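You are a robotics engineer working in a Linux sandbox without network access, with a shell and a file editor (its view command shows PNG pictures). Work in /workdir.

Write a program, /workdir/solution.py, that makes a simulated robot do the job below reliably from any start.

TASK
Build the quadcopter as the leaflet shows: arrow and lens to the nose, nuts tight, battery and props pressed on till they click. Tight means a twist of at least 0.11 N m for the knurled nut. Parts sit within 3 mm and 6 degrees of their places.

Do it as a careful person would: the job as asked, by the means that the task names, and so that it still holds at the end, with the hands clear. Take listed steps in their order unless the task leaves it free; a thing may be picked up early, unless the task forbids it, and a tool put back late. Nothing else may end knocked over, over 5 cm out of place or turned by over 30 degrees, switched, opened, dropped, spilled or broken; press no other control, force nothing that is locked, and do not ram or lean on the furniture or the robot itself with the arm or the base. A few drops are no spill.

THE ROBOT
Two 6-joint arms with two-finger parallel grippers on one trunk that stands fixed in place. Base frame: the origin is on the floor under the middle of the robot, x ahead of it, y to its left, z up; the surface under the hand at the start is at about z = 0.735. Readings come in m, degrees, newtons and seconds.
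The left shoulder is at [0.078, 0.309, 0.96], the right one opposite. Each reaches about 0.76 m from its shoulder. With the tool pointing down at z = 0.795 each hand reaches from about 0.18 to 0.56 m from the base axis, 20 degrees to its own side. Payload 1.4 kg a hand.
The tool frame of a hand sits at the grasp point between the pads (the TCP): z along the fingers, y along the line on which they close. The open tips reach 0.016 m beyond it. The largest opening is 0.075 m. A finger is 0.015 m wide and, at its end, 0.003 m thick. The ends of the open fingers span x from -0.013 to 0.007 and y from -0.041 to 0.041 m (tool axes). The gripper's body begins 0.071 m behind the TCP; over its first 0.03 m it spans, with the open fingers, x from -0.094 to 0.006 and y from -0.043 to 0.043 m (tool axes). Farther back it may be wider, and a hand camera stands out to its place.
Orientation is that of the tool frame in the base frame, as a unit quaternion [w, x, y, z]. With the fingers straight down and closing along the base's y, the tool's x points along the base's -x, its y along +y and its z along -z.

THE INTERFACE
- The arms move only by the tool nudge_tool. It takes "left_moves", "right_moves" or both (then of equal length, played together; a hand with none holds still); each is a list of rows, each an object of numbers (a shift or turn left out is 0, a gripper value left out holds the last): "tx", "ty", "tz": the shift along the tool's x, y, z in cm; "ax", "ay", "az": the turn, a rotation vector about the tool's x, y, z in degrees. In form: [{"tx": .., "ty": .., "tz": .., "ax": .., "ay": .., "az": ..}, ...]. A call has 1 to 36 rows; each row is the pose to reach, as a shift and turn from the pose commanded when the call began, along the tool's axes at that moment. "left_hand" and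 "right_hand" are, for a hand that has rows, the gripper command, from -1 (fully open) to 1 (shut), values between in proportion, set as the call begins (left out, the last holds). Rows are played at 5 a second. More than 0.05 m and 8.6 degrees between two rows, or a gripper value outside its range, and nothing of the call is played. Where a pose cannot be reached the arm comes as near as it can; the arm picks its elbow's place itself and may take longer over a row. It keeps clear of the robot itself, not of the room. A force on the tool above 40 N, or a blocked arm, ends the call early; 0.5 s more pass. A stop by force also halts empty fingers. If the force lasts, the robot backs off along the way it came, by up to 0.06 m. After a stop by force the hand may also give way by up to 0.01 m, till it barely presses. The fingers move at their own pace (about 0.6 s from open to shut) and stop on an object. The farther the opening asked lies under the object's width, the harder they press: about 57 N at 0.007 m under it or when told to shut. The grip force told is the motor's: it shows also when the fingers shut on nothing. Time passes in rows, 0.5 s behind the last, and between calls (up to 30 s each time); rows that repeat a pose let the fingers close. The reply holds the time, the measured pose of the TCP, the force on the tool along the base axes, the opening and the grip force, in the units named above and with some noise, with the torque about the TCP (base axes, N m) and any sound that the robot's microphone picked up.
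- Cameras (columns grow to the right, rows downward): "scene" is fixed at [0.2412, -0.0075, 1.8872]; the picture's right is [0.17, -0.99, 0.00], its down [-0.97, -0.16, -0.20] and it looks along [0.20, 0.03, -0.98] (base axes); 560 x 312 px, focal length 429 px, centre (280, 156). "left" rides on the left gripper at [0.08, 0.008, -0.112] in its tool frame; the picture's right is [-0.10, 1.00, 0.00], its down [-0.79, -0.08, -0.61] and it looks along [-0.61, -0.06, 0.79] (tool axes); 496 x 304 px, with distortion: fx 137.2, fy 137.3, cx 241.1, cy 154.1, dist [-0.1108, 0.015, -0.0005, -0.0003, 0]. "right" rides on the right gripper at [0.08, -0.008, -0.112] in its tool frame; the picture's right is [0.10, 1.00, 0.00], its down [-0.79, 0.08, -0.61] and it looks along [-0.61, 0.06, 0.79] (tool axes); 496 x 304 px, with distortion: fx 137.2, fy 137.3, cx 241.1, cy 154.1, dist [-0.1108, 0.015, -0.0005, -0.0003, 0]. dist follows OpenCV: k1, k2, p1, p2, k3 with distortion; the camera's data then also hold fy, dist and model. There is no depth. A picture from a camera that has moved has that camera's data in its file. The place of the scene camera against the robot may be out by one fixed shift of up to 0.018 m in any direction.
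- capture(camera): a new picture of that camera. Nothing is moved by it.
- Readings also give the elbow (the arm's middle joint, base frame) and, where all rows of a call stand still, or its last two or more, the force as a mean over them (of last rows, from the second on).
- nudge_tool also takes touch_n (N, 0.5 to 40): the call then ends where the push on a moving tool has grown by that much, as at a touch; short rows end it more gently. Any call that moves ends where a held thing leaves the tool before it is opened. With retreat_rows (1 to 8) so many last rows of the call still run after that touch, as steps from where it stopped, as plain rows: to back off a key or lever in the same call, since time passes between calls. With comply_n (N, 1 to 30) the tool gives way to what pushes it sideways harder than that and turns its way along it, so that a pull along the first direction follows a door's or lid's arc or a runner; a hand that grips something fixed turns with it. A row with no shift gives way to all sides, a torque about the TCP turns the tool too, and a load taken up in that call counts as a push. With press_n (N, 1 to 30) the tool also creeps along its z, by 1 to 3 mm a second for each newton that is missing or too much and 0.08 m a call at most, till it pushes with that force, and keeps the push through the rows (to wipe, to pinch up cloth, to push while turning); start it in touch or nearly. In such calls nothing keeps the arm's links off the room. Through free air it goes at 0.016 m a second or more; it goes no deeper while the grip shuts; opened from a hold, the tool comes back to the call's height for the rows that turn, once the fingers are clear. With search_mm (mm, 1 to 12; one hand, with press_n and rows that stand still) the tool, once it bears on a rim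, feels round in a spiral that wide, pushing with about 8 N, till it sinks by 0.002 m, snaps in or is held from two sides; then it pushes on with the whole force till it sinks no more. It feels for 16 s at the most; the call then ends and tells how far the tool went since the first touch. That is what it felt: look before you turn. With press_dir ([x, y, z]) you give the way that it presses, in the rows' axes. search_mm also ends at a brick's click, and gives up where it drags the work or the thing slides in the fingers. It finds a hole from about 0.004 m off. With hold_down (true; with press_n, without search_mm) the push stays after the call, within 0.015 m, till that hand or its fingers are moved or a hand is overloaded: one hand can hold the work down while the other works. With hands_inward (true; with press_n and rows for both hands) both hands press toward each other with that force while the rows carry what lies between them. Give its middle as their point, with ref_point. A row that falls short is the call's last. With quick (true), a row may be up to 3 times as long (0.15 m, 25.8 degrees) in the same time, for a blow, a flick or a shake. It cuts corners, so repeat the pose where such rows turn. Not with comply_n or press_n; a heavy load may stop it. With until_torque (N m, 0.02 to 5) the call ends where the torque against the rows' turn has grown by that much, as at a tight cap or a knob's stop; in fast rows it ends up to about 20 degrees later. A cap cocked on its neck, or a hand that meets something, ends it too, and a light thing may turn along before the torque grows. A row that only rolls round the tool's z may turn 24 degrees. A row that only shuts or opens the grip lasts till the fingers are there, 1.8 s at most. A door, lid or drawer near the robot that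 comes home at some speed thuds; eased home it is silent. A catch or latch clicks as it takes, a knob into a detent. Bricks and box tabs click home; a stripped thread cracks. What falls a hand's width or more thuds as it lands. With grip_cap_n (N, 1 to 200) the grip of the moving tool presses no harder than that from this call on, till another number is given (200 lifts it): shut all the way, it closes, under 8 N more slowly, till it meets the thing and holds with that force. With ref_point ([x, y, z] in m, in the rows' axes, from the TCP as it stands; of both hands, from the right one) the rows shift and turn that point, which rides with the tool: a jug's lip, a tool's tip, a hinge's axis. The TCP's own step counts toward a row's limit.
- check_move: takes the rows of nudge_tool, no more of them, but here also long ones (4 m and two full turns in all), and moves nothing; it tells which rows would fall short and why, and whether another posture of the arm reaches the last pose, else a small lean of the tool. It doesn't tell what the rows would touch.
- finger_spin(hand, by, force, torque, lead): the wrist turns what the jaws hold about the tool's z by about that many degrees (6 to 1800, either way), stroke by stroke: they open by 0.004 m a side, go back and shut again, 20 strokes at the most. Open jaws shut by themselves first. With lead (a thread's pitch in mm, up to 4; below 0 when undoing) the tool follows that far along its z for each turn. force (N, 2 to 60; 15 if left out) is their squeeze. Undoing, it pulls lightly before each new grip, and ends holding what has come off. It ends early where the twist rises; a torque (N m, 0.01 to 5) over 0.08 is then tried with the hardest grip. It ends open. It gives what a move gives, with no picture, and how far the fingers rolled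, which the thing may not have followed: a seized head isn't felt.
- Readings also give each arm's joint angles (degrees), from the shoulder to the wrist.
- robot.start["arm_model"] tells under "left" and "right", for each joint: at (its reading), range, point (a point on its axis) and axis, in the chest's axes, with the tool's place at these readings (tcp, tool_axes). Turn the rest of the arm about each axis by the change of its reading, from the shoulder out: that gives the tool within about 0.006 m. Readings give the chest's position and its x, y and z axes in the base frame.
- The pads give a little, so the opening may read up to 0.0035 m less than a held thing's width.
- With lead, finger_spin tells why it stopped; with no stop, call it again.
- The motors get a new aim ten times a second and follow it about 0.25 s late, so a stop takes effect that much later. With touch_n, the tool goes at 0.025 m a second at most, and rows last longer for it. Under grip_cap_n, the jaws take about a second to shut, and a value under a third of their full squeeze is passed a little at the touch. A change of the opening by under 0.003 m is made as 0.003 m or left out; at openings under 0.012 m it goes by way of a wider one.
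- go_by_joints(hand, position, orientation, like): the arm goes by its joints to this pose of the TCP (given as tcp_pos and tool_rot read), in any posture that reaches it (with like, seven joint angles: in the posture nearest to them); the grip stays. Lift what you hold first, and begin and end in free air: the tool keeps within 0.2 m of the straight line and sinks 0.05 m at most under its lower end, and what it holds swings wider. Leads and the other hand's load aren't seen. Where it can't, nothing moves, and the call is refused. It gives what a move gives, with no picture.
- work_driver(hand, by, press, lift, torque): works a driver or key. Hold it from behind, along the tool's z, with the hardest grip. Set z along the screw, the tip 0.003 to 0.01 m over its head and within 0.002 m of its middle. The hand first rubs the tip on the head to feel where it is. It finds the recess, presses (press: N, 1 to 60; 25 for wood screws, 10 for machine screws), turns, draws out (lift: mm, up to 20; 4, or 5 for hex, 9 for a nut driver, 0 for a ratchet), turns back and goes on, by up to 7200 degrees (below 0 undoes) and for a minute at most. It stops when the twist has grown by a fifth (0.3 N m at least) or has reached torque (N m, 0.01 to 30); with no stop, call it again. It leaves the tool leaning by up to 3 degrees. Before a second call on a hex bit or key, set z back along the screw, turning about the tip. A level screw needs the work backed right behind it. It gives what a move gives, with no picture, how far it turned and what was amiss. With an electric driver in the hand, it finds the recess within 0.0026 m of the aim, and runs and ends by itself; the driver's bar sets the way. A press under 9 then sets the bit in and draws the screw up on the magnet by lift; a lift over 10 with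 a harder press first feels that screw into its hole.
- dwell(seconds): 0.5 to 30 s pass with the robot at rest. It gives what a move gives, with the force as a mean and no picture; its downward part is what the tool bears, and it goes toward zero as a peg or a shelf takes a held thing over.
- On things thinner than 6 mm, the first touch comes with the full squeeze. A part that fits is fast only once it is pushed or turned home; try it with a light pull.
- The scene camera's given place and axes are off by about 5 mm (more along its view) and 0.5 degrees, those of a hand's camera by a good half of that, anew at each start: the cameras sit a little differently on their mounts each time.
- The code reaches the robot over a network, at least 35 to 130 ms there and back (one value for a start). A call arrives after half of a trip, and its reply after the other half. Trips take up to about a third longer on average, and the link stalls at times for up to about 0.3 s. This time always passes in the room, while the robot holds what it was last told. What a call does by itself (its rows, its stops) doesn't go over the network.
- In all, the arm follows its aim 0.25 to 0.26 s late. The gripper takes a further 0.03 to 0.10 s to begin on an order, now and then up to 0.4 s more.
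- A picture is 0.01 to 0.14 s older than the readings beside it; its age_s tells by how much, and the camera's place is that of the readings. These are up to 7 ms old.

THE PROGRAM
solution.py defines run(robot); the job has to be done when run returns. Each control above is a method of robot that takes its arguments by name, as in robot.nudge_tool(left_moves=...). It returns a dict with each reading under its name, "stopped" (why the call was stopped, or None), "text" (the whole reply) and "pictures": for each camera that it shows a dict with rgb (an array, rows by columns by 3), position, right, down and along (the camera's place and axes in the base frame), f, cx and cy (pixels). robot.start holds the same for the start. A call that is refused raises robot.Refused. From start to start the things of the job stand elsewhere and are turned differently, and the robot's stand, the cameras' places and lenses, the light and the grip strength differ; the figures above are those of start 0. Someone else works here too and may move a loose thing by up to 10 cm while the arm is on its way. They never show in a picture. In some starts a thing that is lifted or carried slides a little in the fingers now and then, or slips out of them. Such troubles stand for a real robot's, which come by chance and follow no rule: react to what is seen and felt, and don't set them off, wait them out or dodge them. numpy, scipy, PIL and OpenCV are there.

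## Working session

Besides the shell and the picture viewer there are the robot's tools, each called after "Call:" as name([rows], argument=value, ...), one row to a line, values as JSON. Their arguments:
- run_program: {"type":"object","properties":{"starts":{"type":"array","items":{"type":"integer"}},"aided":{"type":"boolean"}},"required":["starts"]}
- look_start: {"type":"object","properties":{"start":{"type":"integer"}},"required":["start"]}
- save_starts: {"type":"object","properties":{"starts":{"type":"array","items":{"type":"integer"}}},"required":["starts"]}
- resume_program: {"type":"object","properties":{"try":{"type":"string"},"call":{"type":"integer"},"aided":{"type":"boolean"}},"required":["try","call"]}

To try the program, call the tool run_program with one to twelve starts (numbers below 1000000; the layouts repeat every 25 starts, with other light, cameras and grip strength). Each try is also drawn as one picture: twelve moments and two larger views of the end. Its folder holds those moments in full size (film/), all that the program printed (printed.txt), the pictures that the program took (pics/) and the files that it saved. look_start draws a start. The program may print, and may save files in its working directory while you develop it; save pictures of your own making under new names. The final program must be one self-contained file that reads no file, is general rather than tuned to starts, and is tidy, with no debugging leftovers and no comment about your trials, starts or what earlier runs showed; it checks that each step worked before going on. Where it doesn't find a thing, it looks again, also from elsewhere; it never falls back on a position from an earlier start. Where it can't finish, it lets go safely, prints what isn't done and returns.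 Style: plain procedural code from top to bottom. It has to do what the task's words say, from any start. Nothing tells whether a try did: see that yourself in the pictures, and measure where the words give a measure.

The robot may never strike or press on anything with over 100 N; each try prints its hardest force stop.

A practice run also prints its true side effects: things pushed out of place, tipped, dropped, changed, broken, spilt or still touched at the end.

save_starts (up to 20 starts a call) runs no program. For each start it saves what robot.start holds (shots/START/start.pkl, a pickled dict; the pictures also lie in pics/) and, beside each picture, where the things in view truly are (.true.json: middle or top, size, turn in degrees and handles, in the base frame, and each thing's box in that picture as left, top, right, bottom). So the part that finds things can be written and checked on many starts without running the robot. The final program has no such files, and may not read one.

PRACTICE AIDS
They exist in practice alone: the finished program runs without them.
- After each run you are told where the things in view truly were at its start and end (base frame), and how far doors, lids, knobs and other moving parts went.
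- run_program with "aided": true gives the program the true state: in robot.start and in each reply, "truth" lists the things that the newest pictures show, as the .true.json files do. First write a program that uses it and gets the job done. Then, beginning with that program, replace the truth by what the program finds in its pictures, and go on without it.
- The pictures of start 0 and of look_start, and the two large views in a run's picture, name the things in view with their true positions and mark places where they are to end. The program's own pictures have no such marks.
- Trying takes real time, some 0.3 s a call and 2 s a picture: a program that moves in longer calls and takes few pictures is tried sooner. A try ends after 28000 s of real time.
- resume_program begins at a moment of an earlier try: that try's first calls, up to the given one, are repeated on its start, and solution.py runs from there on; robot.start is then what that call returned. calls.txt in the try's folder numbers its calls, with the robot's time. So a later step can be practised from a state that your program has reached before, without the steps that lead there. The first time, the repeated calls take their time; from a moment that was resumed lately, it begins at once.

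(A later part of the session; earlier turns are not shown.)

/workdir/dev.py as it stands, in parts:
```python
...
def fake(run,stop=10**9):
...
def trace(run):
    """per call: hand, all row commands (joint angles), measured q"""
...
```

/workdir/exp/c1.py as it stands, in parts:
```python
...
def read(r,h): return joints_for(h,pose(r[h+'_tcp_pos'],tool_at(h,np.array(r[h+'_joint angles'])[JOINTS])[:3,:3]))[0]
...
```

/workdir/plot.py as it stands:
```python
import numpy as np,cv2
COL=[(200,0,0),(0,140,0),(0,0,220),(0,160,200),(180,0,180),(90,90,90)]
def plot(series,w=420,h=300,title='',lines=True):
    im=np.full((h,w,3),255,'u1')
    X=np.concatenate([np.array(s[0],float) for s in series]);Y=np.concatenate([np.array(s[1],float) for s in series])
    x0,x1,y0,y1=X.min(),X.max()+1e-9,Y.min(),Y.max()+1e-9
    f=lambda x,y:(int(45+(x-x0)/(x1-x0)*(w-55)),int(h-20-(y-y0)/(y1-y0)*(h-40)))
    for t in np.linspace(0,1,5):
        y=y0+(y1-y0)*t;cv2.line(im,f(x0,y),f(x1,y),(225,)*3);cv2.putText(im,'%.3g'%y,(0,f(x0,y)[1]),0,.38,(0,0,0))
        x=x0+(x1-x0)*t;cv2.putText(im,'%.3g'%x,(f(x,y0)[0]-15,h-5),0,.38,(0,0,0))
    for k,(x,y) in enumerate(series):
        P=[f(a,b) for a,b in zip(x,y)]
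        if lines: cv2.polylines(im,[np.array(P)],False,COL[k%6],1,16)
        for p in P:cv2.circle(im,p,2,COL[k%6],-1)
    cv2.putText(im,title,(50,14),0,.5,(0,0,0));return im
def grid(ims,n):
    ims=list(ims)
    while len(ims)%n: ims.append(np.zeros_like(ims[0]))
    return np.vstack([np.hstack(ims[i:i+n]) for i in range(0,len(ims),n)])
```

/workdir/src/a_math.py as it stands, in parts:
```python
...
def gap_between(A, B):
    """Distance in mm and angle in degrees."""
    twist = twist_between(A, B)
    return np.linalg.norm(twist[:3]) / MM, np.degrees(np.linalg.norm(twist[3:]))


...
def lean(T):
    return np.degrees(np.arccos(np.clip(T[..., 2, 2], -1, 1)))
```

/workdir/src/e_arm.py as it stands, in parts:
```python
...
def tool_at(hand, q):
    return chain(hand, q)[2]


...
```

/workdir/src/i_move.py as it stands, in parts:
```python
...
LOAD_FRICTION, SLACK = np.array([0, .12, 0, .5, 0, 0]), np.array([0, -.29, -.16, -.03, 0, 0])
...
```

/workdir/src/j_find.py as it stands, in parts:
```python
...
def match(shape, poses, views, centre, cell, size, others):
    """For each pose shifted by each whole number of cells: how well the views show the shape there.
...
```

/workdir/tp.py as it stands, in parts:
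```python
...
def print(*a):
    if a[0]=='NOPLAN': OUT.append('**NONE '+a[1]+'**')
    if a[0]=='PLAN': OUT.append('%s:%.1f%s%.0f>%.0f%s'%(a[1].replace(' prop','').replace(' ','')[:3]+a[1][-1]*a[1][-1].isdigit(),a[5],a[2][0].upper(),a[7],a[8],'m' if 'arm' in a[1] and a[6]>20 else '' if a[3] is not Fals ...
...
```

```bash
cd /workdir; cat src/g_see.py src/j_find.py; cat exp/full.py mk.sh; ls exp runs; cat exp/harness.py 2>/dev/null
```

```text
# ---------------------------------------------------------------- fitting the shapes to the pictures

def scene_now(hand=None):
    """The shapes and poses of all that is known, by name; a hand's fingers and its load if one is given."""
    scene = {name: (SHAPES[name], WORLD['board']) for name in ('board', 'table')}
    scene.update({name: (SHAPES[thing['kind']], place_of(name)) for name, thing in THINGS.items()
                  if thing['known'] and thing['hand'] in (None, hand)})
    if hand:
        scene['fingers'] = make_shape(finger_solids(ARMS[hand]['opening'])), tool_pose(hand)
    return scene


def camera_pose(hand):
    return tool_pose(hand) @ ARMS[hand]['mount']


def coarse_pixels(view, step=6):
    rows, columns = view['image'].shape[:2]
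    return np.mgrid[step // 2:columns:step, step // 2:rows:step].reshape(2, -1).T


def balance(view, scene):
    """Scales the picture's colours so that the lit board is white."""
    pixels = coarse_pixels(view)
    colour = cast(list(scene.values()), view['T'][:3, 3], rays_through(view, pixels))[3]
    seen = view['image'][pixels[:, 1], pixels[:, 0]][colour == COLOUR_ID['mat']]
    seen = seen[np.ptp(seen, axis=1) < 0.25 * seen.mean(1)]
    if len(seen) > 30:
        level = seen.mean(1)
        low, high = np.percentile(level, [50, 90])
        view['image'] /= np.median(seen[(level >= low) & (level <= high)], axis=0)


def nearest_edges(offsets, merits, shift, scale):
    """For each outline sample moved by the shift: the way to its likeliest edge and that edge's weight."""
    miss = offsets - shift[..., None]
    weight = merits / (1 + (miss / scale) ** 2) ** 2
    best = weight.argmax(-1)[..., None]
    return np.take_along_axis(miss, best, -1)[..., 0], np.take_along_axis(weight, best, -1)[..., 0]


def best_start(B, offsets, merits, reach):
    """Tries several starting guesses z, for which the samples move by B z, and gives the best outcome."""
    some = slice(None, None, 1 + len(B) // 250)
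    B, offsets, merits = B[some], offsets[some], merits[some]
    ways = np.linalg.svd(B, full_matrices=False)[2][:6]
    B = B @ ways.T
    z = np.random.default_rng(0).normal(size=(32, len(ways))) * np.linspace(0, 1.6, 32)[:, None]
    for scale in np.geomspace(max(reach / 4, 1), 0.8, 7):
        miss, weight = nearest_edges(offsets, merits, z @ B.T, scale)
        weight = weight / scale ** 2
        H = (B.T * weight[:, None]) @ B + np.eye(len(ways))
        z = z + np.linalg.solve(H, ((weight * miss) @ B - z)[..., None])[..., 0]
    worth = nearest_edges(offsets, merits, z @ B.T, 1.2)[1].sum(1) - 0.7 * (z * z).sum(1)
    return z[worth.argmax()] @ ways


def fit_outlines(view, scene, names, S, swell):
    """Finds the twists of the named shapes (and the change in how far bright areas swell) that suit the picture.

    S is their spread beforehand. Gives the twists, the information on them, and for each shape the
    number of outline samples in view and the share of them that found an edge.
    """
    values, vectors = np.linalg.eigh(S)
    L = vectors * np.sqrt(np.maximum(values, 0))
    z, unsure, wanted = np.zeros(len(S)), np.eye(len(S)), [list(scene).index(name) for name in names]
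    for attempt in range(4):
        y, moved = L @ z, list(scene.values())
        for i, k in enumerate(wanted):
            moved[k] = moved[k][0], nudged(moved[k][1], y[6 * i:6 * i + 6])
        samples = outline_samples(view, moved, wanted)
        if samples is None:
            return None
        G, J = pixel_slopes(view, samples['world'], samples['normal']), np.zeros((len(samples['world']), len(S)))
        for i, k in enumerate(wanted):
            own = samples['thing'] == k
            J[own, 6 * i:6 * i + 6] = np.c_[G[own], np.cross(samples['world'][own] - moved[k][1][:3, 3], G[own])]
        J[:, -1] = np.clip((PALETTE[samples['inside']] - PALETTE[samples['outside']]).mean(1) / 0.4, -1, 1)
        B = J @ L
        reach = int(np.clip(2.5 + 3 * np.percentile(np.sqrt(((B @ unsure) * B).sum(1)), 80), 2, 16 if not attempt else 6))
        offsets, merits = find_edges(view, samples, reach)
        offsets, weighted = offsets - J[:, -1:] * (swell + y[-1]), merits * samples['weight'][:, None]
        step = best_start(B, offsets, weighted, reach) if not attempt and reach > 2 else np.zeros(len(S))
        for scale in (1.5, 1.0, 0.7, 0.7):
            miss, weight = nearest_edges(offsets, weighted, B @ step, scale)
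            unsure = np.linalg.inv((B.T * weight) @ B / 0.6 ** 2 + np.eye(len(S)))
            step += unsure @ (B.T @ (weight * miss) / 0.6 ** 2 - z - step)
        z += step
        if attempt and np.percentile(abs(B @ step), 90) < 0.5:
            break
    found = (np.minimum(merits / 0.3, 1) * (abs(offsets - (B @ step)[:, None]) < 1)).max(1) * samples['weight']
    counts = np.array([samples['weight'][samples['thing'] == k].sum() for k in wanted])
    shares = np.array([found[samples['thing'] == k].sum() for k in wanted]) / (counts + 1e-9)
    return L @ z, (J.T * weight) @ J / 0.6 ** 2, counts, shares, z @ z


def take_in(hand, view, names, least_share=0.0):
    """Corrects the belief by the outlines of the named things, unless too few of them are found.

    Gives the number of outline samples in view, the share of them that was found, and how unlikely the correction is.
    """
    scene, arm = scene_now(hand), ARMS[hand]
    view['T'] = camera_pose(hand)
    rows = []
    for name in names:
        origin = scene[name][1][:3, 3]
        own = thing_slopes(name) if name in THINGS else tool_slopes(hand, origin) if name == 'fingers' else 0
        rows.append(own - camera_slopes(hand, origin))
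    A, P = np.concatenate(rows + [np.eye(UNKNOWNS)[[arm['slot'] + SWELL]]]), WORLD['spread']
    slack = [spreads(.3, .08) if name == 'board' else spreads(.4, .3) if name == 'fingers' else spreads(.12, .25)
             for name in names]
    S = A @ P @ A.T + np.diag(np.concatenate(slack + [[.1]]) ** 2)
    for i, (shape, T) in enumerate(scene[name] for name in names):
        depth_doubt = (T[:3, 3] - view['T'][:3, 3]) * 0.2 * MM / shape['radius']
        S[6 * i:6 * i + 3, 6 * i:6 * i + 3] += np.outer(depth_doubt, depth_doubt)
    fit = fit_outlines(view, scene, names, S, arm['errors'][SWELL])
    if fit is None:
        return 0, 0, 0
    y, H, counts, shares, strain = fit
    count, share = counts.sum(), counts @ shares / counts.sum()
    if share >= least_share and count > 6:
        P = P - P @ A.T @ np.linalg.solve(np.eye(len(S)) + H @ S, H) @ A @ P
        correct(WORLD['spread'] @ A.T @ np.linalg.solve(S, y))
        WORLD['spread'] = (P + P.T) / 2
        view['T'] = camera_pose(hand)
    return count, share, strain


def take_in_load(hand, view, name):
    """Like take_in for a held part: it counts as having stayed as it was unless a slid or swung pose suits far better."""
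    thing = THINGS[name]
    before, spread = thing['T'], WORLD['spread']
    stayed, tried = take_in(hand, view, [name], 2), []
    for swing in (0, -15, 15, -30, 30, -50, 50):
        if max([stayed[1] - 0.1] + [t[0] for t in tried]) < 0.6:
            thing['T'], WORLD['spread'] = pose(PAD, turn(1, swing)) @ pose(-PAD) @ before, spread.copy()
            loosen_about(name, PAD, spreads((3, .3, 3), (1.5, 6, 1.5)))
            share, strain = take_in(hand, view, [name], 2)[1:]
            tried.append((share - strain / 200 - abs(swing) / 300, thing['T'], WORLD['spread']))
    merit, T, wider = max(tried, key=lambda t: t[0], default=(0, None, None))
    if merit > max(stayed[1] + 0.2, 0.5):
        print(name, 'has slid in the fingers')
        thing['T'], WORLD['spread'] = T, wider
        return take_in(hand, view, [name], 0.5)
    thing['T'], WORLD['spread'] = before, spread
    return take_in(hand, view, [name], 0.5) if thing.pop('just taken', False) else stayed


def digest(hand, picture):
    """Lets one picture of a hand's camera correct the belief; gives the picture as a view."""
    view = make_view(picture)
    note_motion(hand, joints_for(hand, view['T'] @ inverse(ARMS[hand]['given_mount'])))
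    view.update(T=camera_pose(hand), hand=hand, fits={}, load=[held_by(hand)])
    balance(view, scene_now(hand))
    eye = view['T'][:3, 3]
    near = sorted((np.linalg.norm(place_of(name)[:3, 3] - eye), name) for name, thing in THINGS.items()
                  if thing['known'] and thing['hand'] in (None, hand))
    fixed = ['board'] + [name for far, name in near if THINGS[name]['placed'] and far < 0.4]
    view['fits']['fingers'] = take_in(hand, view, ['fingers'], 0.5)
    view['fits']['board'] = take_in(hand, view, fixed, 0.4)
    for far, name in near:
        if THINGS[name]['hand']:
            view['fits'][name] = take_in_load(hand, view, name)
        elif far < 0.33 and name not in fixed:
            view['fits'][name] = take_in(hand, view, [name], 0.5)
    view['scene'] = scene_now(hand)
    return view
# ---------------------------------------------------------------- finding parts

# For each colour: its hue, the hue's leeway (degrees) and the least strength that counts.
TINTS = {'purple': (-104, 30, .3), 'red': (-40, 22, .55), 'blue': (-174, 25, .33), 'teal': (134, 24, .28),
         'green': (87, 28, .33), 'yellow': (31, 15, .7), 'brass': (31, 15, .55), 'orange': (0, 17, .8),
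         'cork': (8, 18, .4)}
UPRIGHT, SIDES, OVERTURNED = np.eye(3), [turn(0, 90), turn(0, -90)], turn(0, 180)
# For each kind: its telling colour, how far that lies from its origin, the turn that leaves it the same, its ways to lie.
LOOKS = {
    'battery': ('teal', 20, 180, [UPRIGHT, SIDES[0]]),
    'driver': ('blue', 20, 90, [UPRIGHT, OVERTURNED]),
    'autopilot': ('red', 20, 360, [UPRIGHT, OVERTURNED]),
    'camera': ('yellow', 15, 360, [UPRIGHT, OVERTURNED, turn(1, 90)] + SIDES),
    'deck': ('purple', 55, 360, [UPRIGHT, OVERTURNED] + SIDES),
    'arm': ('purple', 15, 360, [UPRIGHT] + SIDES),
    'green prop': ('green', 50, 360, [UPRIGHT, SIDES[0], turn(1, 13) @ OVERTURNED]),
    'orange prop': ('orange', 50, 360, [UPRIGHT, SIDES[0], turn(1, 13) @ OVERTURNED]),
    'nut': ('brass', 12, 180, [UPRIGHT, SIDES[0]]),
    'clamp': ('silver', 120, 90, [UPRIGHT])}
ANCHOR = {kind: np.array([ARM_LENGTH * MM * (kind == 'arm'), 0, 0.01]) for kind in KIT}


def tint_score(image, colour):
    """From -1 to 1: how surely each pixel has that colour."""
    r, g, b = np.moveaxis(np.log(image + 0.08), -1, 0)
    u, v = r - b, 2 * g - r - b
    strength = np.hypot(u, v)
    if colour == 'dark':
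        return np.minimum((0.6 - image.mean(-1)) / 0.2, (0.45 - strength) / 0.1).clip(-0.4, 0.7)
    if colour not in TINTS:
        return np.minimum((image.mean(-1) - 0.35) / 0.2, (0.3 - strength) / 0.1).clip(-0.5, 0)
    hue, leeway, least = TINTS[colour]
    off = abs((np.degrees(np.arctan2(v, u)) - hue + 180) % 360 - 180)
    return np.minimum((strength - least) / 0.12, (leeway - off) / 6).clip(-0.35, 1)


def edge_field(image, half):
    """Edges as complex numbers with twice their angle, near 1 in size where the step is well over half."""
    dx, dy = (cv2.Sobel(image, -1, *order).reshape(image.shape[:2] + (-1,)) / 4 for order in ((1, 0), (0, 1)))
    field = ((dx * dx - dy * dy) + 2j * dx * dy).mean(-1)
    return field / (abs(field) + half ** 2)


def ground_grid(centre, cell, size):
    steps = (np.stack(np.meshgrid(*(np.arange(n) - n // 2 for n in size)), -1)) * cell
    return centre + np.concatenate([steps, np.zeros_like(steps[..., :1])], -1)


def paint(shape, T, eye, centre, cell, canvas):
    """Draws a shape's colour numbers onto the ground, as seen from the eye."""
    points = carry(T, shape['points'])
    points = eye + (points - eye) * ((eye[2] - centre[2]) / np.maximum(eye[2] - points[:, 2], 0.01))[:, None]
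    spots = ((points[:, :2] - centre[:2]) / cell + np.array(canvas.shape[::-1]) // 2).clip(-2000, 2000)
    spots = np.rint(spots * 16).astype(np.int32)
    for s in np.argsort(shape['centres'] @ T[2, :3]):
        cv2.fillConvexPoly(canvas, cv2.convexHull(spots[shape['spans'][s]]), int(shape['colour'][s]) + 1, shift=4)
    return canvas


def ground_picture(view, centre, cell, size, others):
    """A view laid onto the ground, and how much each cell counts; the other things and the hand do not count."""
    if 'clear' not in view:
        pixels = coarse_pixels(view, 4)
        own = [view['scene'][name] for name in view['scene'] if name == 'fingers' or name in view.get('load', ())]
        clear = cast(own, view['T'][:3, 3], rays_through(view, pixels))[1] < 0
        clear = cv2.erode(clear.reshape(-1, len(view['image']) // 4).T.astype(np.float32), np.ones((3, 3)))
        view['clear'] = cv2.resize(clear, view['image'].shape[1::-1])
    points, eye = ground_grid(centre, cell, size), view['T'][:3, 3]
    pixels, far = project(view, points), np.linalg.norm(points - eye, axis=-1)
    sharpness = (cell * view['f'][0]) ** 2 * (eye[2] - centre[2]) / far ** 3
    weight = in_picture(view, pixels) * sample(view['clear'], pixels) * np.minimum(sharpness, (cell / 0.0012) ** 2)
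    below = eye + (points - eye) * (eye[2] - TABLE_TOP) / (eye[2] - centre[2])
    weight *= (below[..., 0] > -0.228) & (abs(below[..., 1]) < 0.615)
    taken = np.zeros(size[::-1], np.uint8)
    for shape, T in others:
        paint(shape, T, eye, centre, cell, taken)
    taken = cv2.dilate(taken, np.ones((3, 3)), iterations=max(1, round(0.002 / cell)))
    image = sample(cv2.GaussianBlur(view['image'], (0, 0), 0.5) if cell > 0.002 else view['image'], pixels)
    return image, (weight * (taken == 0)).astype(np.float32)


def match(shape, poses, views, centre, cell, size, others):
    """For each pose shifted by each whole number of cells: how well the views show the shape there.

    Also gives what a perfect likeness would score without a shift.
    """
    colours = [list(COLOURS)[c] for c in np.unique(shape['colour'])]
    total, perfect = np.zeros((len(poses), size, size // 2 + 1), np.complex64), np.zeros(len(poses))
    for view in views:
        image, weight = ground_picture(view, centre, cell, (size, size), others)
        edges = edge_field(np.log(image + 0.15), 0.16) * weight
        seen = np.array([tint_score(image, c) * weight for c in colours] + [edges.real, edges.imag], np.float32)
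        drawn = np.zeros((len(poses),) + seen.shape, np.float32)
        for i, T in enumerate(poses):
            canvas = paint(shape, T, view['T'][:3, 3], centre, cell / 2, np.zeros((2 * size, 2 * size), np.uint8))
            masks = np.stack([cv2.resize((canvas == COLOUR_ID[c] + 1).astype(np.float32), (size, size),
                                         interpolation=cv2.INTER_AREA) for c in colours], -1)
            edges = edge_field(masks, 0.3) * 0.0015 / cell
            drawn[i, :-2], drawn[i, -2], drawn[i, -1] = np.moveaxis(masks, -1, 0), edges.real, edges.imag
            telling = masks @ [c in TINTS or 0.7 * (c == 'dark') for c in colours]
            perfect[i] += ((telling + abs(edges)) * np.maximum(weight, 0.3 * weight.max())).sum()
        total += (fft.rfft2(seen) * fft.rfft2(drawn).conj()).sum(1)
    return fft.fftshift(fft.irfft2(total, (size, size)), axes=(1, 2)), perfect


def best_shifts(scores, cell, reach):
    """For each map of scores: the best one within reach of no shift, and its shift."""
    shifts = ground_grid(np.zeros(3), cell, scores.shape[1:]).reshape(-1, 3)
    near = np.nonzero(np.linalg.norm(shifts, axis=1) <= reach)[0]
    scores = scores.reshape(len(scores), -1)[:, near]
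    return scores.max(1), shifts[near[scores.argmax(1)]]


def peaks(scores, count, apart):
    """The rows and columns of the highest values that lie so many cells apart."""
    scores, found = scores.astype(np.float32), []
    while len(found) < count and scores.max() > 0:
        row, column = np.unravel_index(scores.argmax(), scores.shape)
        found.append((row, column))
        cv2.circle(scores, (int(column), int(row)), apart, 0, -1)
    return found


def locate_board(hand):
    """Looks for the frame in its jig with the cork pads round it, and tries each likely place on the board's outline."""
    picture = WORLD['robot'].capture(camera=hand)['pictures'][hand]
    view = make_view(picture)
    view.update(T=camera_pose(hand), scene=scene_now(hand))
    balance(view, view['scene'])
    landmark = make_shape(frame_solids() + board_solids()[2:6])
    poses, places = pose(R=turn(2, np.arange(-15, 16, 5))), ground_grid(np.zeros(3), 0.003, (240, 240))
    scores = match(landmark, poses, [view], np.zeros(3), 0.003, 240, [])[0] * (abs(places).max(-1) < 0.26)
    before, outcomes = copy.deepcopy((WORLD['stand'], WORLD['spread'], ARMS, THINGS)), []
    for row, column in peaks(scores.max(0), 6, 15):
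        found = shifted(poses[scores[:, row, column].argmax()], places[row, column])
        put('frame', np.eye(4), spreads((.4, .4, .1), (.05, .05, .4)))
        THINGS['frame'].update(placed=True, seat=np.eye(4))
        learn(-camera_slopes(hand, found[:3, 3])[[0, 1, 5]], twist_between(np.eye(4), found)[[0, 1, 5]], [.008, .008, .05])
        fits = digest(hand, picture)['fits']
        count, share, _ = take_in(hand, view, ['frame'], 2)
        outcomes.append((min(fits['board'][1], share) * (count > 40), (WORLD['stand'], WORLD['spread'], {**ARMS}, {**THINGS})))
        recall(copy.deepcopy(before))
    share, outcome = max(outcomes, key=lambda o: o[0], default=(0, None))
    if share > 0.55:
        recall(outcome)
    return share > 0.55


def recall(belief):
    WORLD['stand'], WORLD['spread'], arms, things = belief
    ARMS.update(arms)
    THINGS.update(things)


def find_board():
    """Points a hand at the middle of the table, and at other places if need be, till the board is found."""
    for x, y in ((0, 0), (0, 0), (-0.06, -0.1), (-0.06, 0.1), (0.05, 0.1), (0.05, -0.1)):
        hand = 'right' if ARMS['right']['q'][0] < PARKED[0] + 6 else 'left'
        WORLD['bare'] = np.full(MAP_SIZE, 0.07, np.float32)
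        q = viewing_angles(hand, np.array([x, y, 0]), 0.16, terrain(), least_tilt=10)
        if q is not None and travel(hand, q) and locate_board(hand):
            del WORLD['bare']
            return True
    return False


def survey(shift=0.0):
    """Both hands take pictures all over the board from high up; gives the views."""
    views, maps = [], terrain()
    for hand in ('right', 'left'):
        for i, y in enumerate((-0.04, 0.12, 0.27, 0.42)):
            for x, swing in ((-0.13, 20), (0.07, -20))[::1 - i % 2 * 2]:
                target = np.array([x + shift, (y + shift) * SIDE[hand], 0])
                q = viewing_angles(hand, target, 0.12, maps, swing * (-1) ** i, 5)
                if q is not None and travel(hand, q, maps):
                    views.append(look(hand))
    return views
def report(name,hand,turned):
    r=WORLD['reading'];g=goal_of(name)[:3,3]
    print('stroke',turned,(carry(tool_pose(hand),PAD[None])[0]-g)/MM,felt_force(hand),ARMS[hand]['opening']/MM,r[hand+'_grip_force'])
#!/bin/sh
cd /workdir; cat src/*.py $1 exp/harness.py > solution.py; python3 -m py_compile solution.py
exp:
a1.py
c1.py
full.py
harness.py
i1.py
j1.py
j2.py
n1.py
n2.py
s1.py

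runs:
002_start1
004_start0
005_start7
006_start28
007_start28
008_start28
009_start28
010_start0
010_start21
011_start1
011_start10
011_start11
011_start12
011_start2
011_start3
011_start4
011_start5
011_start6
011_start7
011_start8
011_start9
012_start28
013_start11
013_start22
013_start28
014_start11
015_start11
015_start28
016_start11
017_start22
017_start28
017_start6
018_start28
018_start31
018_start47
019_start47
020_start47
021_start100
021_start101
021_start102
021_start103
021_start104
021_start105
021_start106
021_start107


# ======== development harness
import pickle, time, traceback, types, builtins, glob, os
_LOG = []
_T0 = time.time()
_BASE = [0]
TW = np.array([1e3] * 3 + [57.3] * 3)
def _short(x):
    if isinstance(x, (np.ndarray, tuple, list)): return '(' + ' '.join(_short(v) for v in x) + ')'
    return ('%.0f' if abs(x) > 20 else '%.1f' if abs(x) > 1 else '%.2f') % x if isinstance(x, (float, np.floating)) else str(x)
def print(*a, **k):
    open('out.txt', 'a').write('[%d] ' % (len(_LOG) + _BASE[0]) + ' '.join(map(_short, a)) + '\n')
def _pack(r):
    r = dict(r)
    if r.get('pictures'):
        r['pictures'] = {c: {**p, 'rgb': cv2.imencode('.png', p['rgb'])[1]} for c, p in r['pictures'].items()}
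    return r
def _proxy(robot):
    def wrap(name):
        def call(**kw):
            t0 = time.time()
            try: r = getattr(robot, name)(**kw)
            except robot.Refused as e:
                _LOG.append((name, kw, str(e))); raise
            _LOG.append((name, kw, {**_pack(r), 'real': time.time() - t0}))
            for line in r.get('text', '').splitlines():
                if name != 'capture' and not line.startswith(('left_', 'right_', 'time_s', 'chest', 'stops so', 'left joints', 'right joints', 'truth')): print('TEXT', line[:170])
            return r
        return call
    return types.SimpleNamespace(start=robot.start, Refused=robot.Refused, **{n: wrap(n) for n in
        ('nudge_tool', 'capture', 'go_by_joints', 'check_move', 'finger_spin', 'dwell')})
def _key(r): return np.r_[r['time_s'] / 1000, r['left_tcp_pos'], r['right_tcp_pos']]
def mark(tag):
    if _LOG and _LOG[-1][0] == 'capture': note_reading(WORLD['robot'].dwell(seconds=.5))
    n = len(_LOG) + _BASE[0]
    things = {k: {a: b for a, b in t.items() if a != 'tops'} for k, t in THINGS.items()}
    pickle.dump((_key(WORLD['reading']), n, {k: v for k, v in WORLD.items() if k not in ('robot', 'bare', 'views', 'reading')}, ARMS, things), open('ck%d.pkl' % n, 'wb'))
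    print('MARK', tag, 't=%.0f real=%.0f' % (WORLD['reading']['time_s'], time.time() - _T0))
def resumed(robot):
    if robot.start['time_s'] < 1: return False
    cks = [(np.abs(pickle.load(open(f, 'rb'))[0] - _key(robot.start)).max(), f) for f in glob.glob('/workdir/runs/*/ck*.pkl')]
    d, f = min(cks); _, n, W, A, T = pickle.load(open(f, 'rb'))
    WORLD.update({'clicks': 0, **W}, robot=robot, views=[]); ARMS.update(A); THINGS.update(T); _BASE[0] = n
    note_reading(robot.start); print('RESUMED', f, d * 1e3); open('from.txt', 'w').write(f)
    return True
_run = run
def run(robot):
    np.set_printoptions(precision=2, suppress=True, linewidth=200)
    try: _run(_proxy(robot))
    except Exception: print(traceback.format_exc()); builtins.print(traceback.format_exc()[-600:])
    finally:
        pickle.dump((_pack(robot.start), _LOG), open('log.pkl', 'wb'))
        print('real %.0f s cpu %.0f s' % (time.time() - _T0, time.process_time()))
```

```bash
cd /workdir; cat dev.py | head -120; cat t2.py; grep -h -i "blocked\|crack" runs/02*/out.txt | sort | uniq -c | sort -rn | head -30
```

```text
import pickle,json,time,sys,os,glob
for f in sorted(glob.glob('/workdir/src/*.py')): exec(compile(open(f).read(),f,'exec'))
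from plot import grid,plot
np.set_printoptions(precision=2,suppress=True,linewidth=200)
def show(fn,im): cv2.imwrite(fn,np.ascontiguousarray(im[:,:,::-1]))
def zoom(view,P,size,n=480,pts=(),g=.6):
    P=np.array(P,float);C=view['T'][:3,3];a=unit(P-C);r=unit(np.cross(a,[1e-3,0,1]));d=np.cross(a,r);s=size/n
    u,v=np.meshgrid(np.arange(n)-n/2,np.arange(n)-n/2)
    uv=project(view,P+u[...,None]*r*s+v[...,None]*d*s).astype('f4')
    im=(255*np.clip(cv2.remap(view['image'],uv[...,0],uv[...,1],cv2.INTER_CUBIC)*.7,0,1)**g).astype('u1')
    for px,col in pts:
        if not len(px): continue
        R=rays_through(view,px);R=R[R@a>.1];X=R*(np.linalg.norm(P-C)/(R@a))[:,None]
        for x,y in zip(X@r/s+n/2,X@d/s+n/2):
            if 0<x<n and 0<y<n: cv2.circle(im,(int(x*8),int(y*8)),7,col,-1,16,3)
    return im
def outline(view,scene=None):
    sc=list((scene or view['scene']).values());s=outline_samples(view,sc,[i for i in range(len(sc)) if i!=1])
    return s['pixel'] if s else np.zeros((0,2))
def over(view,P=None,size=.12,n=480,scene=None,text=''):
    px=outline(view,scene)
    if P is not None: im=zoom(view,P,size,n,[(px,(255,0,0))])
    else:
        k=n/304;im=cv2.resize((255*np.clip(view['image']*.7,0,1)**.6).astype('u1'),None,fx=k,fy=k,interpolation=cv2.INTER_CUBIC)
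        for x,y in (px+.5)*k-.5: cv2.circle(im,(int(x*8),int(y*8)),6,(255,0,0),-1,16,3)
    cv2.putText(im,str(text),(4,16),0,.5,(255,255,0),1);return im
TW=np.array([1e3]*3+[57.3]*3)
import types
def unpack(r):
    if isinstance(r,str): return r
    r=dict(r)
    if r.get('pictures'): r['pictures']={c:{**p,'rgb':cv2.imdecode(p['rgb'],1)} for c,p in r['pictures'].items()}
    return r
class Refused(Exception): pass
class End(Exception): pass
POS=[0]
def fake(run,stop=10**9):
    start,log=pickle.load(open(glob.glob(f'/workdir/runs/{run}/log.pkl')[0],'rb'))[:2];POS[0]=0
    def wrap(name):
        def call(**kw):
            if POS[0]>=min(len(log),stop): raise End('end')
            n,k,r=log[POS[0]]
            if n!=name: raise End(f'diverged at {POS[0]}: {n} logged, {name} asked')
            POS[0]+=1
            if isinstance(r,str): raise Refused(r)
            return unpack(r)
        return call
    return types.SimpleNamespace(start=unpack(start),Refused=Refused,log=log,**{n:wrap(n) for n in('nudge_tool','capture','go_by_joints','check_move','finger_spin','dwell')})
def pics(run,calls,crop=(0,304,100,400),k=1.5,fn='v/a.png',per=4):
    log=fake(run).log;ims=[];base=base_of(run)
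    for c in calls:
        while log[c-1-base][0]!='capture': c+=1
        p=list(log[c-1-base][2]['pictures'].values())[0]
        im=cv2.resize(cv2.imdecode(p['rgb'],1)[crop[0]:crop[1],crop[2]:crop[3]],None,fx=k,fy=k,interpolation=cv2.INTER_CUBIC)
        cv2.putText(im,str(c),(4,16),0,.5,(255,255,0),1);ims.append(im)
    while len(ims)%min(per,len(ims)): ims.append(ims[0]*0)
    show(fn,np.vstack([np.hstack(ims[i:i+per]) for i in range(0,len(ims),per)]))
def replay(run,stop):
    """re-run that try's own solution.py on its log up to a call; gives its globals"""
    src=open(f'/workdir/runs/{run}/solution.py').read().split('# ======== development harness')[0]
    g={'print':lambda *a,**k:None,'TW':TW};exec(src,g)
    try: g['run'](fake(run,stop))
    except End as e: print(e)
    for k in('WORLD','ARMS','THINGS'): globals()[k].clear();globals()[k].update(g[k])
    return g
def rerun(run,stop=10**9,patch=''):
    """that try's own solution (with its harness, prints off) on its log; patch may wrap functions"""
    d=glob.glob(f'/workdir/runs/{run}')[0];os.makedirs('/tmp/dry',exist_ok=True);cwd=os.getcwd();os.chdir('/tmp/dry')
    g={};exec(open(d+'/solution.py').read(),g);g.update(print=lambda *a,**k:None,say=print,POS=POS);exec(patch,g)
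    try: g['_run'](g['_proxy'](fake(run,stop)))
    except End as e: print(e)
    os.chdir(cwd)
    for k in('WORLD','ARMS','THINGS'): globals()[k].clear();globals()[k].update(g[k])
    return g
def trace(run):
    """per call: hand, all row commands (joint angles), measured q"""
    r=fake(run);cmd={};out={}
    for i,(n,k,rep) in enumerate(r.log):
        if isinstance(rep,str) or n=='capture': continue
        for h in SIDE:
            if n=='go_by_joints' and k['hand']==h:
                w,x,y,z=k['orientation'];cmd[h]=pose(k['position'],Rotation.from_quat([x,y,z,w]).as_matrix())
            if n=='nudge_tool' and h+'_moves' in k and h in cmd:
                Ts=np.array([cmd[h]@pose(np.array([m['tx'],m['ty'],m['tz']])/100,Rotation.from_rotvec([m['ax'],m['ay'],m['az']],degrees=True).as_matrix()) for m in k[h+'_moves']])
                cmd[h]=Ts[-1];out[i+1]=(h,joints_for(h,Ts),read_angles(h,rep),rep)
    return out
def ck(run,n):
    _,n,W,A,T=pickle.load(open(glob.glob(f'/workdir/runs/{run}/ck{n}.pkl')[0],'rb'));WORLD.clear();WORLD.update(W,views=[]);ARMS.update(A);THINGS.update(T)
def why(n):
    kind=THINGS[n]['kind'];G,w,c=grasps_for(kind);maps=terrain([n]);T=place_of(n)
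    print(n,T[:3,3]*1e3,round(heading(T[:3,0])),round(lean(T)),len(G))
    for hand in SIDE:
        r=reach_costs(hand,T@G,.02);ok=np.isfinite(r);pick=ok.copy();pick[ok]=np.isfinite(room_costs(maps,T@G[ok],w[ok],False)) if ok.any() else []
        print(hand,'pick',ok.sum(),pick.sum(),end=' seats ')
        for S in free_seats(kind)[0][::max(1,len(free_seats(kind)[0])//8)]:
            r=reach_costs(hand,S@G,(SEATS[kind][2]+8)*MM);ok=np.isfinite(r)
            print(ok.sum(),np.isfinite(room_costs(maps,S@G[ok],w[ok],True)).sum() if ok.any() else 0,end=' | ')
        print()

def base_of(run):
    f=glob.glob(f'/workdir/runs/{run}/from.txt');return int(open(f[0]).read().split('ck')[-1][:-4]) if f else 0

def recheck(run,stop,patch='',n=None,current=False):
    """that try's own solution on its log, from the last checkpoint before stop; views are kept in VIEWS by call"""
    d=f'/workdir/runs/{run}';os.makedirs('/tmp/dry',exist_ok=True);cwd=os.getcwd();os.chdir('/tmp/dry');base=base_of(run)
    n=n or max(k for k in (int(f.split('ck')[-1][:-4]) for f in glob.glob(d+'/ck*.pkl')) if k<stop)
    g={};exec(open('/workdir/solution.py' if current else d+'/solution.py').read(),g);r=fake_loose(run,stop-base);r.note=g['note_reading'];POS[0]=n-base
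    _,n,W,A,T=pickle.load(open(f'{d}/ck{n}.pkl','rb'));g['WORLD'].update(W,views=[],robot=r,reading=r.log[n-base-1][2]);g['ARMS'].update(A);g['THINGS'].update(T)
    g.update(print=lambda *a,**k:None,say=print,POS=POS,mark=lambda t:r.dwell(seconds=.5) if r.log[POS[0]][0]=='dwell' else None,VIEWS={},BASE=base)
    exec('''_look=look
def look(hand):
    v=_look(hand);VIEWS[POS[0]+BASE]=v;return v
''',g);exec(patch,g)
    try: g['build']()
    except End as e: str(e)=='end' or print(e)
    os.chdir(cwd)
    for k in('WORLD','ARMS','THINGS'): globals()[k].clear();globals()[k].update(g[k])
    return g
def tile(ims,per=4,fn='v/a.png'):
    ims=list(ims)
exec(open('dev.py').read())
run=sys.argv[1]
tr=trace(run);log=fake(run).log;base=base_of(run)
for c in range(int(sys.argv[2])-base,int(sys.argv[3])-base):
    if c in tr:
        h,C,q,rep=tr[c]
        print(c+base,h[0],len(C),'Q' if log[c-1][1].get('quick') else ' ','q',q.round(1),'miss',(q-C[-1]).round(1),rep[h+'_wrist_force'],round(rep[h+'_opening']*1e3))
    elif log[c-1][0]!='capture': print(c+base,log[c-1][0])
      1 [715] cut short: stopped in row 6 (right hand): the arm was blocked; the commanded pose is now the measured one
      1 [715] TEXT stopped in row 6 (right hand): the arm was blocked; the commanded pose is now the measured one
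      1 [508] cut short: stopped in row 7 (left hand): the arm was blocked; the commanded pose is now the measured one
      1 [508] TEXT stopped in row 7 (left hand): the arm was blocked; the commanded pose is now the measured one
      1 [1395] cut short: stopped in row 6 (left hand): the arm was blocked; the commanded pose is now the measured one
      1 [1395] TEXT stopped in row 6 (left hand): the arm was blocked; the commanded pose is now the measured one
      1 [1361] cut short: stopped in row 6 (left hand): the arm was blocked; the commanded pose is now the measured one
      1 [1361] TEXT stopped in row 6 (left hand): the arm was blocked; the commanded pose is now the measured one
      1 [1225] cut short: stopped in row 6 (left hand): the arm was blocked; the commanded pose is now the measured one
      1 [1225] TEXT stopped in row 6 (left hand): the arm was blocked; the commanded pose is now the measured one
      1 [1152] cut short: stopped in row 6 (left hand): the arm was blocked; the commanded pose is now the measured one
      1 [1152] TEXT stopped in row 6 (left hand): the arm was blocked; the commanded pose is now the measured one
      1 [1127] cut short: stopped in row 6 (left hand): the arm was blocked; the commanded pose is now the measured one
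      1 [1127] TEXT stopped in row 6 (left hand): the arm was blocked; the commanded pose is now the measured one
      1 [1101] cut short: stopped in row 6 (left hand): the arm was blocked; the commanded pose is now the measured one
      1 [1101] TEXT stopped in row 6 (left hand): the arm was blocked; the commanded pose is now the measured one
      1 [1074] cut short: stopped in row 6 (left hand): the arm was blocked; the commanded pose is now the measured one
      1 [1074] TEXT stopped in row 6 (left hand): the arm was blocked; the commanded pose is now the measured one
      1 [1048] cut short: stopped in row 6 (left hand): the arm was blocked; the commanded pose is now the measured one
      1 [1048] TEXT stopped in row 6 (left hand): the arm was blocked; the commanded pose is now the measured one
      1 [1020] cut short: stopped in row 6 (left hand): the arm was blocked; the commanded pose is now the measured one
      1 [1020] TEXT stopped in row 6 (left hand): the arm was blocked; the commanded pose is now the measured one
```

```bash
cd /workdir; cat > /tmp/blk.py <<'E'
exec(open('dev.py').read())
import re
for run in ['021_start104','021_start106','021_start107','021_start105','021_start101']:
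    tr=trace(run);log=fake(run).log
    for line in open(f'runs/{run}/out.txt'):
        m=re.match(r'\[(\d+)\]\s+pressed (\d+)',line)
        if not m: continue
        c=int(m[1])
        while c not in tr: c-=1
        h,C,q,rep=tr[c]
        p=c-1
        while p not in tr: p-=1
        q0=tr[p][2]
        qq=q0 if rep['stopped'] else q
        print(run[-3:],c,m[2],'tilt %.0f'%(180-lean(tool_at(h,qq))),'q3 %.0f'%qq[2],'lead',(C[-1]-qq).round(0),'gap',np.round(gap_between(tool_at(h,qq),tool_at(h,C[-1]))),'F',rep.get(h+'_mean force',rep[h+'_wrist_force']),len(C),(rep['stopped'] or '')[11:45],rep.get('heard') or '')
E
python3 /tmp/blk.py | cut -c1-190 | head -90
```

```text
104 714 10 tilt 42 q3 56 lead [-0.  4.  2.  7. -2. -0.] gap [79. 13.] F [0.59, 0.06, 7.87] 6  
104 715 16 tilt 42 q3 56 lead [-0.  7.  4. 11. -3. -1.] gap [130.  22.] F [2.62, 1.38, 13.76] 6 row 6 (right hand): the arm was bl snap
104 782 10 tilt 12 q3 67 lead [0. 3. 2. 1. 0. 0.] gap [39.  6.] F [0.49, 0.15, 9.44] 6  
104 783 16 tilt 12 q3 68 lead [ 0.  5.  3.  1.  0. -0.] gap [63.  9.] F [0.3, -0.3, 13.77] 6  snap
104 894 10 tilt 10 q3 75 lead [-0.  3.  1.  0. -1. -0.] gap [32.  5.] F [1.55, -0.04, 8.56] 6  
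104 895 16 tilt 10 q3 75 lead [-0.  5.  3.  0. -1.  0.] gap [53.  7.] F [1.0, 0.6, 13.74] 6  
104 896 21 tilt 10 q3 76 lead [-0.  6.  3.  0. -2.  0.] gap [70. 10.] F [1.29, 0.77, 18.62] 6  snap
106 203 6 tilt 25 q3 97 lead [0. 2. 1. 2. 1. 0.] gap [27.  5.] F [-0.32, 0.16, 4.72] 6  
106 779 10 tilt 23 q3 70 lead [ 0.  3.  2.  3. -0. -0.] gap [48.  8.] F [-0.37, -0.15, 6.93] 6  
106 780 16 tilt 23 q3 70 lead [ 0.  5.  3.  5. -0. -0.] gap [78. 13.] F [0.32, 0.3, 15.74] 6  
106 781 21 tilt 23 q3 71 lead [-0.  7.  4.  6. -1. -0.] gap [102.  17.] F [0.63, 0.8, 18.27] 6  snap
106 844 10 tilt 2 q3 86 lead [-0.  2.  1. -2. -1. -0.] gap [21.  1.] F [0.14, 0.4, 7.73] 6  
106 845 16 tilt 2 q3 86 lead [-0.  4.  2. -3. -1. -0.] gap [34.  3.] F [0.93, 1.06, 15.17] 6  snap
106 946 10 tilt 5 q3 70 lead [-0.  3.  1.  2. -3.  0.] gap [41.  7.] F [0.34, -0.04, 6.04] 6  
106 947 16 tilt 4 q3 70 lead [-0.  5.  2.  2. -5.  0.] gap [66. 11.] F [0.51, -0.19, 12.3] 6  snap
106 1019 10 tilt 51 q3 74 lead [0. 4. 3. 9. 1. 0.] gap [96. 15.] F [-0.68, -0.14, 8.47] 6  
106 1020 16 tilt 51 q3 74 lead [ 0.  6.  5. 14.  1.  0.] gap [157.  25.] F [1.58, -1.19, 13.58] 6 row 6 (left hand): the arm was blo 
106 1048 10 tilt 48 q3 67 lead [ 0.  4.  3.  9.  1. -0.] gap [97. 15.] F [2.37, -1.56, 6.4] 6 row 6 (left hand): the arm was blo 
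106 1073 10 tilt 45 q3 63 lead [-0.  4.  2.  8. -1.  0.] gap [89. 14.] F [1.89, -0.33, 10.02] 6  
106 1074 16 tilt 45 q3 63 lead [-0.  7.  4. 13. -1.  0.] gap [146.  24.] F [0.8, -0.1, 13.78] 6 row 6 (left hand): the arm was blo 
106 1100 10 tilt 46 q3 66 lead [-0.  4.  3.  8. -1.  0.] gap [91. 15.] F [0.15, -0.2, 8.25] 6  
106 1101 16 tilt 46 q3 66 lead [-0.  6.  4. 13. -1.  0.] gap [149.  24.] F [0.61, -0.49, 14.12] 6 row 6 (left hand): the arm was blo 
106 1127 10 tilt 47 q3 66 lead [-0.  4.  3.  8. -1.  0.] gap [96. 15.] F [0.7, -1.16, 6.92] 6 row 6 (left hand): the arm was blo 
106 1151 10 tilt 45 q3 63 lead [ 0.  4.  2.  8. -1.  0.] gap [90. 14.] F [0.18, -0.13, 8.11] 6  
106 1152 16 tilt 45 q3 63 lead [ 0.  7.  4. 13. -1.  0.] gap [147.  24.] F [0.86, -0.51, 14.37] 6 row 6 (left hand): the arm was blo 
106 1224 10 tilt 45 q3 64 lead [-0.  4.  2.  8. -0.  0.] gap [89. 14.] F [2.01, -0.82, 6.56] 6  
106 1225 16 tilt 45 q3 64 lead [-0.  7.  4. 13. -1.  0.] gap [146.  23.] F [0.79, -0.65, 15.86] 6 row 6 (left hand): the arm was blo 
106 1360 10 tilt 41 q3 55 lead [-0.  4.  2.  7. -0.  0.] gap [84. 13.] F [0.65, -0.84, 6.88] 6  
106 1361 16 tilt 41 q3 55 lead [-0.  7.  4. 12. -0.  0.] gap [138.  22.] F [1.07, -0.99, 13.58] 6 row 6 (left hand): the arm was blo 
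106 1394 10 tilt 46 q3 65 lead [-0.  4.  3.  8. -1.  0.] gap [91. 14.] F [0.38, -0.04, 8.11] 6  
106 1395 16 tilt 46 q3 65 lead [-0.  6.  4. 13. -1.  0.] gap [148.  24.] F [1.32, -0.52, 14.24] 6 row 6 (left hand): the arm was blo 
107 300 6 tilt 14 q3 84 lead [-0.  2.  1.  1.  0.  0.] gap [22.  3.] F [-1.27, -0.73, 5.32] 6  
107 716 10 tilt 8 q3 74 lead [-0.  3.  2. -0.  1. -0.] gap [31.  4.] F [-0.43, -0.61, 7.14] 6  
107 717 16 tilt 8 q3 74 lead [-0.  4.  3. -0.  2. -0.] gap [51.  7.] F [0.8, -0.11, 15.72] 6  snap
107 792 10 tilt 7 q3 118 lead [ 0.  2.  1. -0. -1.  0.] gap [21.  3.] F [0.5, 0.11, 7.58] 6  
107 793 16 tilt 7 q3 118 lead [-0.  3.  2.  0. -1.  0.] gap [35.  6.] F [1.47, -0.03, 13.49] 6  
107 794 21 tilt 7 q3 118 lead [-0.  4.  3.  0. -1.  0.] gap [47.  8.] F [1.27, 0.08, 18.75] 6  
107 795 26 tilt 7 q3 119 lead [ 0.  5.  3.  1. -1.  0.] gap [56.  9.] F [0.57, 0.36, 23.18] 6  
107 796 31 tilt 7 q3 119 lead [-0.  6.  4.  1. -1.  0.] gap [66. 11.] F [0.87, 0.62, 28.1] 6  snap
107 905 10 tilt 16 q3 78 lead [-0.  3.  2.  0. -1. -0.] gap [37.  5.] F [1.25, -1.44, 9.42] 6  
107 906 16 tilt 16 q3 79 lead [-0.  5.  3.  1. -2.  0.] gap [59.  9.] F [0.82, -0.83, 12.76] 6  
107 907 21 tilt 16 q3 79 lead [-0.  6.  4.  1. -2.  0.] gap [77. 11.] F [1.13, -0.25, 18.08] 6  
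107 908 26 tilt 16 q3 79 lead [ 0.  7.  4.  2. -2.  1.] gap [93. 14.] F [0.97, 0.3, 22.13] 6  
107 909 31 tilt 15 q3 79 lead [-0.  9.  5.  2. -2.  0.] gap [109.  16.] F [2.0, -0.77, 26.96] 6  
107 910 36 tilt 15 q3 79 lead [ 0.  9.  6.  2. -1.  0.] gap [122.  18.] F [1.86, -0.75, 29.95] 6  
```

```bash
cd /workdir; cat > /tmp/lag.py <<'E'
exec(open('dev.py').read())
D=[]
for s in range(100,108):
    run=f'021_start{s}';tr=trace(run);log=fake(run).log
    for c,(h,C,q,rep) in tr.items():
        k=log[c-1][1]
        if k.get('quick') and not rep['stopped'] and len(C)>3 and k.get(h+'_hand',1)<0.4:
            D.append(np.r_[(C[-1]-C[-2])*5,C[-1]-q,(C[-2]-C[-3])*5,rep['time_s']-log[c-2][2]['time_s']-0.2*len(C) if not isinstance(log[c-2][2],str) and 'time_s' in log[c-2][2] else np.nan])
D=np.array(D);print(len(D),np.nanpercentile(D[:,-1],[5,50,95]))
for j in range(6):
    v,m=D[:,j],D[:,6+j]-SLACK[j];out=[]
    for lo,hi in((2,6),(6,12),(12,20),(20,35),(35,50),(50,70),(70,130)):
        ok=(abs(v)>lo)&(abs(v)<=hi)
        if ok.sum()>3: out.append('%d-%d: %.2f±%.2f (%d)'%(lo,hi,np.median((m*np.sign(v))[ok]),np.std((m*np.sign(v))[ok]),ok.sum()))
    print(j+1,' | '.join(out))
E
python3 /tmp/lag.py; python3 t2.py 020_start47 505 510; grep -n -i "torque" runs/021_start10[2467]/out.txt | cut -c1-200 | grep TEXT | head -50
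```

```text
337 [0.5 0.6 0.8]
1 2-6: 0.37±0.25 (212) | 6-12: 0.57±0.29 (51)
2 6-12: 1.40±0.22 (76) | 12-20: 1.37±0.33 (41) | 20-35: 2.09±0.40 (98) | 35-50: 1.92±0.58 (79)
3 12-20: 0.76±0.35 (54) | 20-35: 0.77±0.28 (42) | 35-50: 0.67±0.61 (45) | 50-70: 1.46±0.83 (50) | 70-130: 1.27±0.95 (103)
4 6-12: 0.91±1.90 (55) | 12-20: 0.87±0.34 (42) | 35-50: 1.88±0.57 (21) | 50-70: 3.04±0.98 (65) | 70-130: 3.95±1.70 (112)
5 6-12: 0.61±0.25 (75) | 12-20: 0.88±0.22 (31) | 20-35: 1.19±0.37 (127) | 35-50: 1.85±0.48 (27) | 50-70: 2.52±0.50 (24)
6 70-130: 4.12±2.02 (337)
505 l 7   q [27.5 49.  71.8 48.2 95.8 21. ] miss [-0.  -5.6 -3.1 -1.8 -1.2  0.3] [0.3, -0.6, 16.0] 32
506 l 7   q [27.6 49.  72.1 48.2 95.9 21. ] miss [-0.  -7.3 -3.8 -2.3 -1.5  0.3] [0.8, -0.5, 21.4] 32
507 l 7   q [27.6 49.6 72.  48.6 96.  21. ] miss [-0.1 -8.6 -5.1 -2.4 -1.8  0.4] [-1.7, -0.1, 27.2] 32
508 l 7   q [27.6 49.  71.6 48.1 95.8 21.1] miss [ -0.1 -11.4  -6.5  -2.9  -2.3   0.5] [0.1, -0.4, 4.5] 32
509 go_by_joints
runs/021_start102/out.txt:170:[380] TEXT stopped in row 34 (right hand): the torque grew by the amount asked; the commanded pose is now the measured one
runs/021_start102/out.txt:173:[384] TEXT stopped in row 6 (right hand): the torque grew by the amount asked; the commanded pose is now the measured one
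runs/021_start102/out.txt:199:[439] TEXT stopped in row 10 (right hand): the torque grew by the amount asked; the commanded pose is now the measured one
runs/021_start102/out.txt:203:[446] TEXT stopped in row 3 (right hand): the torque grew by the amount asked; the commanded pose is now the measured one
runs/021_start102/out.txt:206:[450] TEXT stopped in row 4 (right hand): the torque grew by the amount asked; the commanded pose is now the measured one
runs/021_start104/out.txt:226:[499] TEXT stopped in row 18 (left hand): the torque grew by the amount asked; the commanded pose is now the measured one
runs/021_start104/out.txt:229:[503] TEXT stopped in row 4 (left hand): the torque grew by the amount asked; the commanded pose is now the measured one
runs/021_start104/out.txt:268:[580] TEXT stopped in row 19 (left hand): the torque grew by the amount asked; the commanded pose is now the measured one
runs/021_start104/out.txt:271:[584] TEXT stopped in row 3 (left hand): the torque grew by the amount asked; the commanded pose is now the measured one
runs/021_start104/out.txt:320:[679] TEXT stopped in row 21 (left hand): the torque grew by the amount asked; the commanded pose is now the measured one
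runs/021_start104/out.txt:323:[683] TEXT stopped in row 6 (left hand): the torque grew by the amount asked; the commanded pose is now the measured one
runs/021_start106/out.txt:222:[538] TEXT stopped in row 5 (right hand): the torque grew by the amount asked; the commanded pose is now the measured one
runs/021_start106/out.txt:225:[542] TEXT stopped in row 5 (right hand): the torque grew by the amount asked; the commanded pose is now the measured one
runs/021_start106/out.txt:264:[628] TEXT stopped in row 19 (right hand): the torque grew by the amount asked; the commanded pose is now the measured one
runs/021_start106/out.txt:267:[632] TEXT stopped in row 4 (right hand): the torque grew by the amount asked; the commanded pose is now the measured one
runs/021_start106/out.txt:300:[697] TEXT stopped in row 29 (right hand): the torque grew by the amount asked; the commanded pose is now the measured one
runs/021_start106/out.txt:303:[701] TEXT stopped in row 4 (right hand): the torque grew by the amount asked; the commanded pose is now the measured one
runs/021_start106/out.txt:328:[750] TEXT stopped in row 4 (right hand): the torque grew by the amount asked; the commanded pose is now the measured one
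runs/021_start106/out.txt:331:[754] TEXT stopped in row 6 (right hand): the torque grew by the amount asked; the commanded pose is now the measured one
runs/021_start107/out.txt:197:[492] TEXT stopped in row 9 (right hand): the torque grew by the amount asked; the commanded pose is now the measured one
runs/021_start107/out.txt:200:[496] TEXT stopped in row 14 (right hand): the torque grew by the amount asked; the commanded pose is now the measured one
runs/021_start107/out.txt:203:[500] TEXT stopped in row 30 (right hand): the torque grew by the amount asked; the commanded pose is now the measured one
runs/021_start107/out.txt:206:[504] TEXT stopped in row 20 (right hand): the torque grew by the amount asked; the commanded pose is now the measured one
runs/021_start107/out.txt:209:[508] TEXT stopped in row 10 (right hand): the torque grew by the amount asked; the commanded pose is now the measured one
runs/021_start107/out.txt:234:[557] TEXT stopped in row 36 (right hand): the torque grew by the amount asked; the commanded pose is now the measured one
runs/021_start107/out.txt:237:[561] TEXT stopped in row 3 (right hand): the torque grew by the amount asked; the commanded pose is now the measured one
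runs/021_start107/out.txt:266:[619] TEXT stopped in row 14 (right hand): the torque grew by the amount asked; the commanded pose is now the measured one
runs/021_start107/out.txt:269:[623] TEXT stopped in row 11 (right hand): the torque grew by the amount asked; the commanded pose is now the measured one
runs/021_start107/out.txt:272:[627] TEXT stopped in row 3 (right hand): the torque grew by the amount asked; the commanded pose is now the measured one
runs/021_start107/out.txt:304:[687] TEXT stopped in row 19 (right hand): the torque grew by the amount asked; the commanded pose is now the measured one
runs/021_start107/out.txt:307:[691] TEXT stopped in row 4 (right hand): the torque grew by the amount asked; the commanded pose is now the measured one
```

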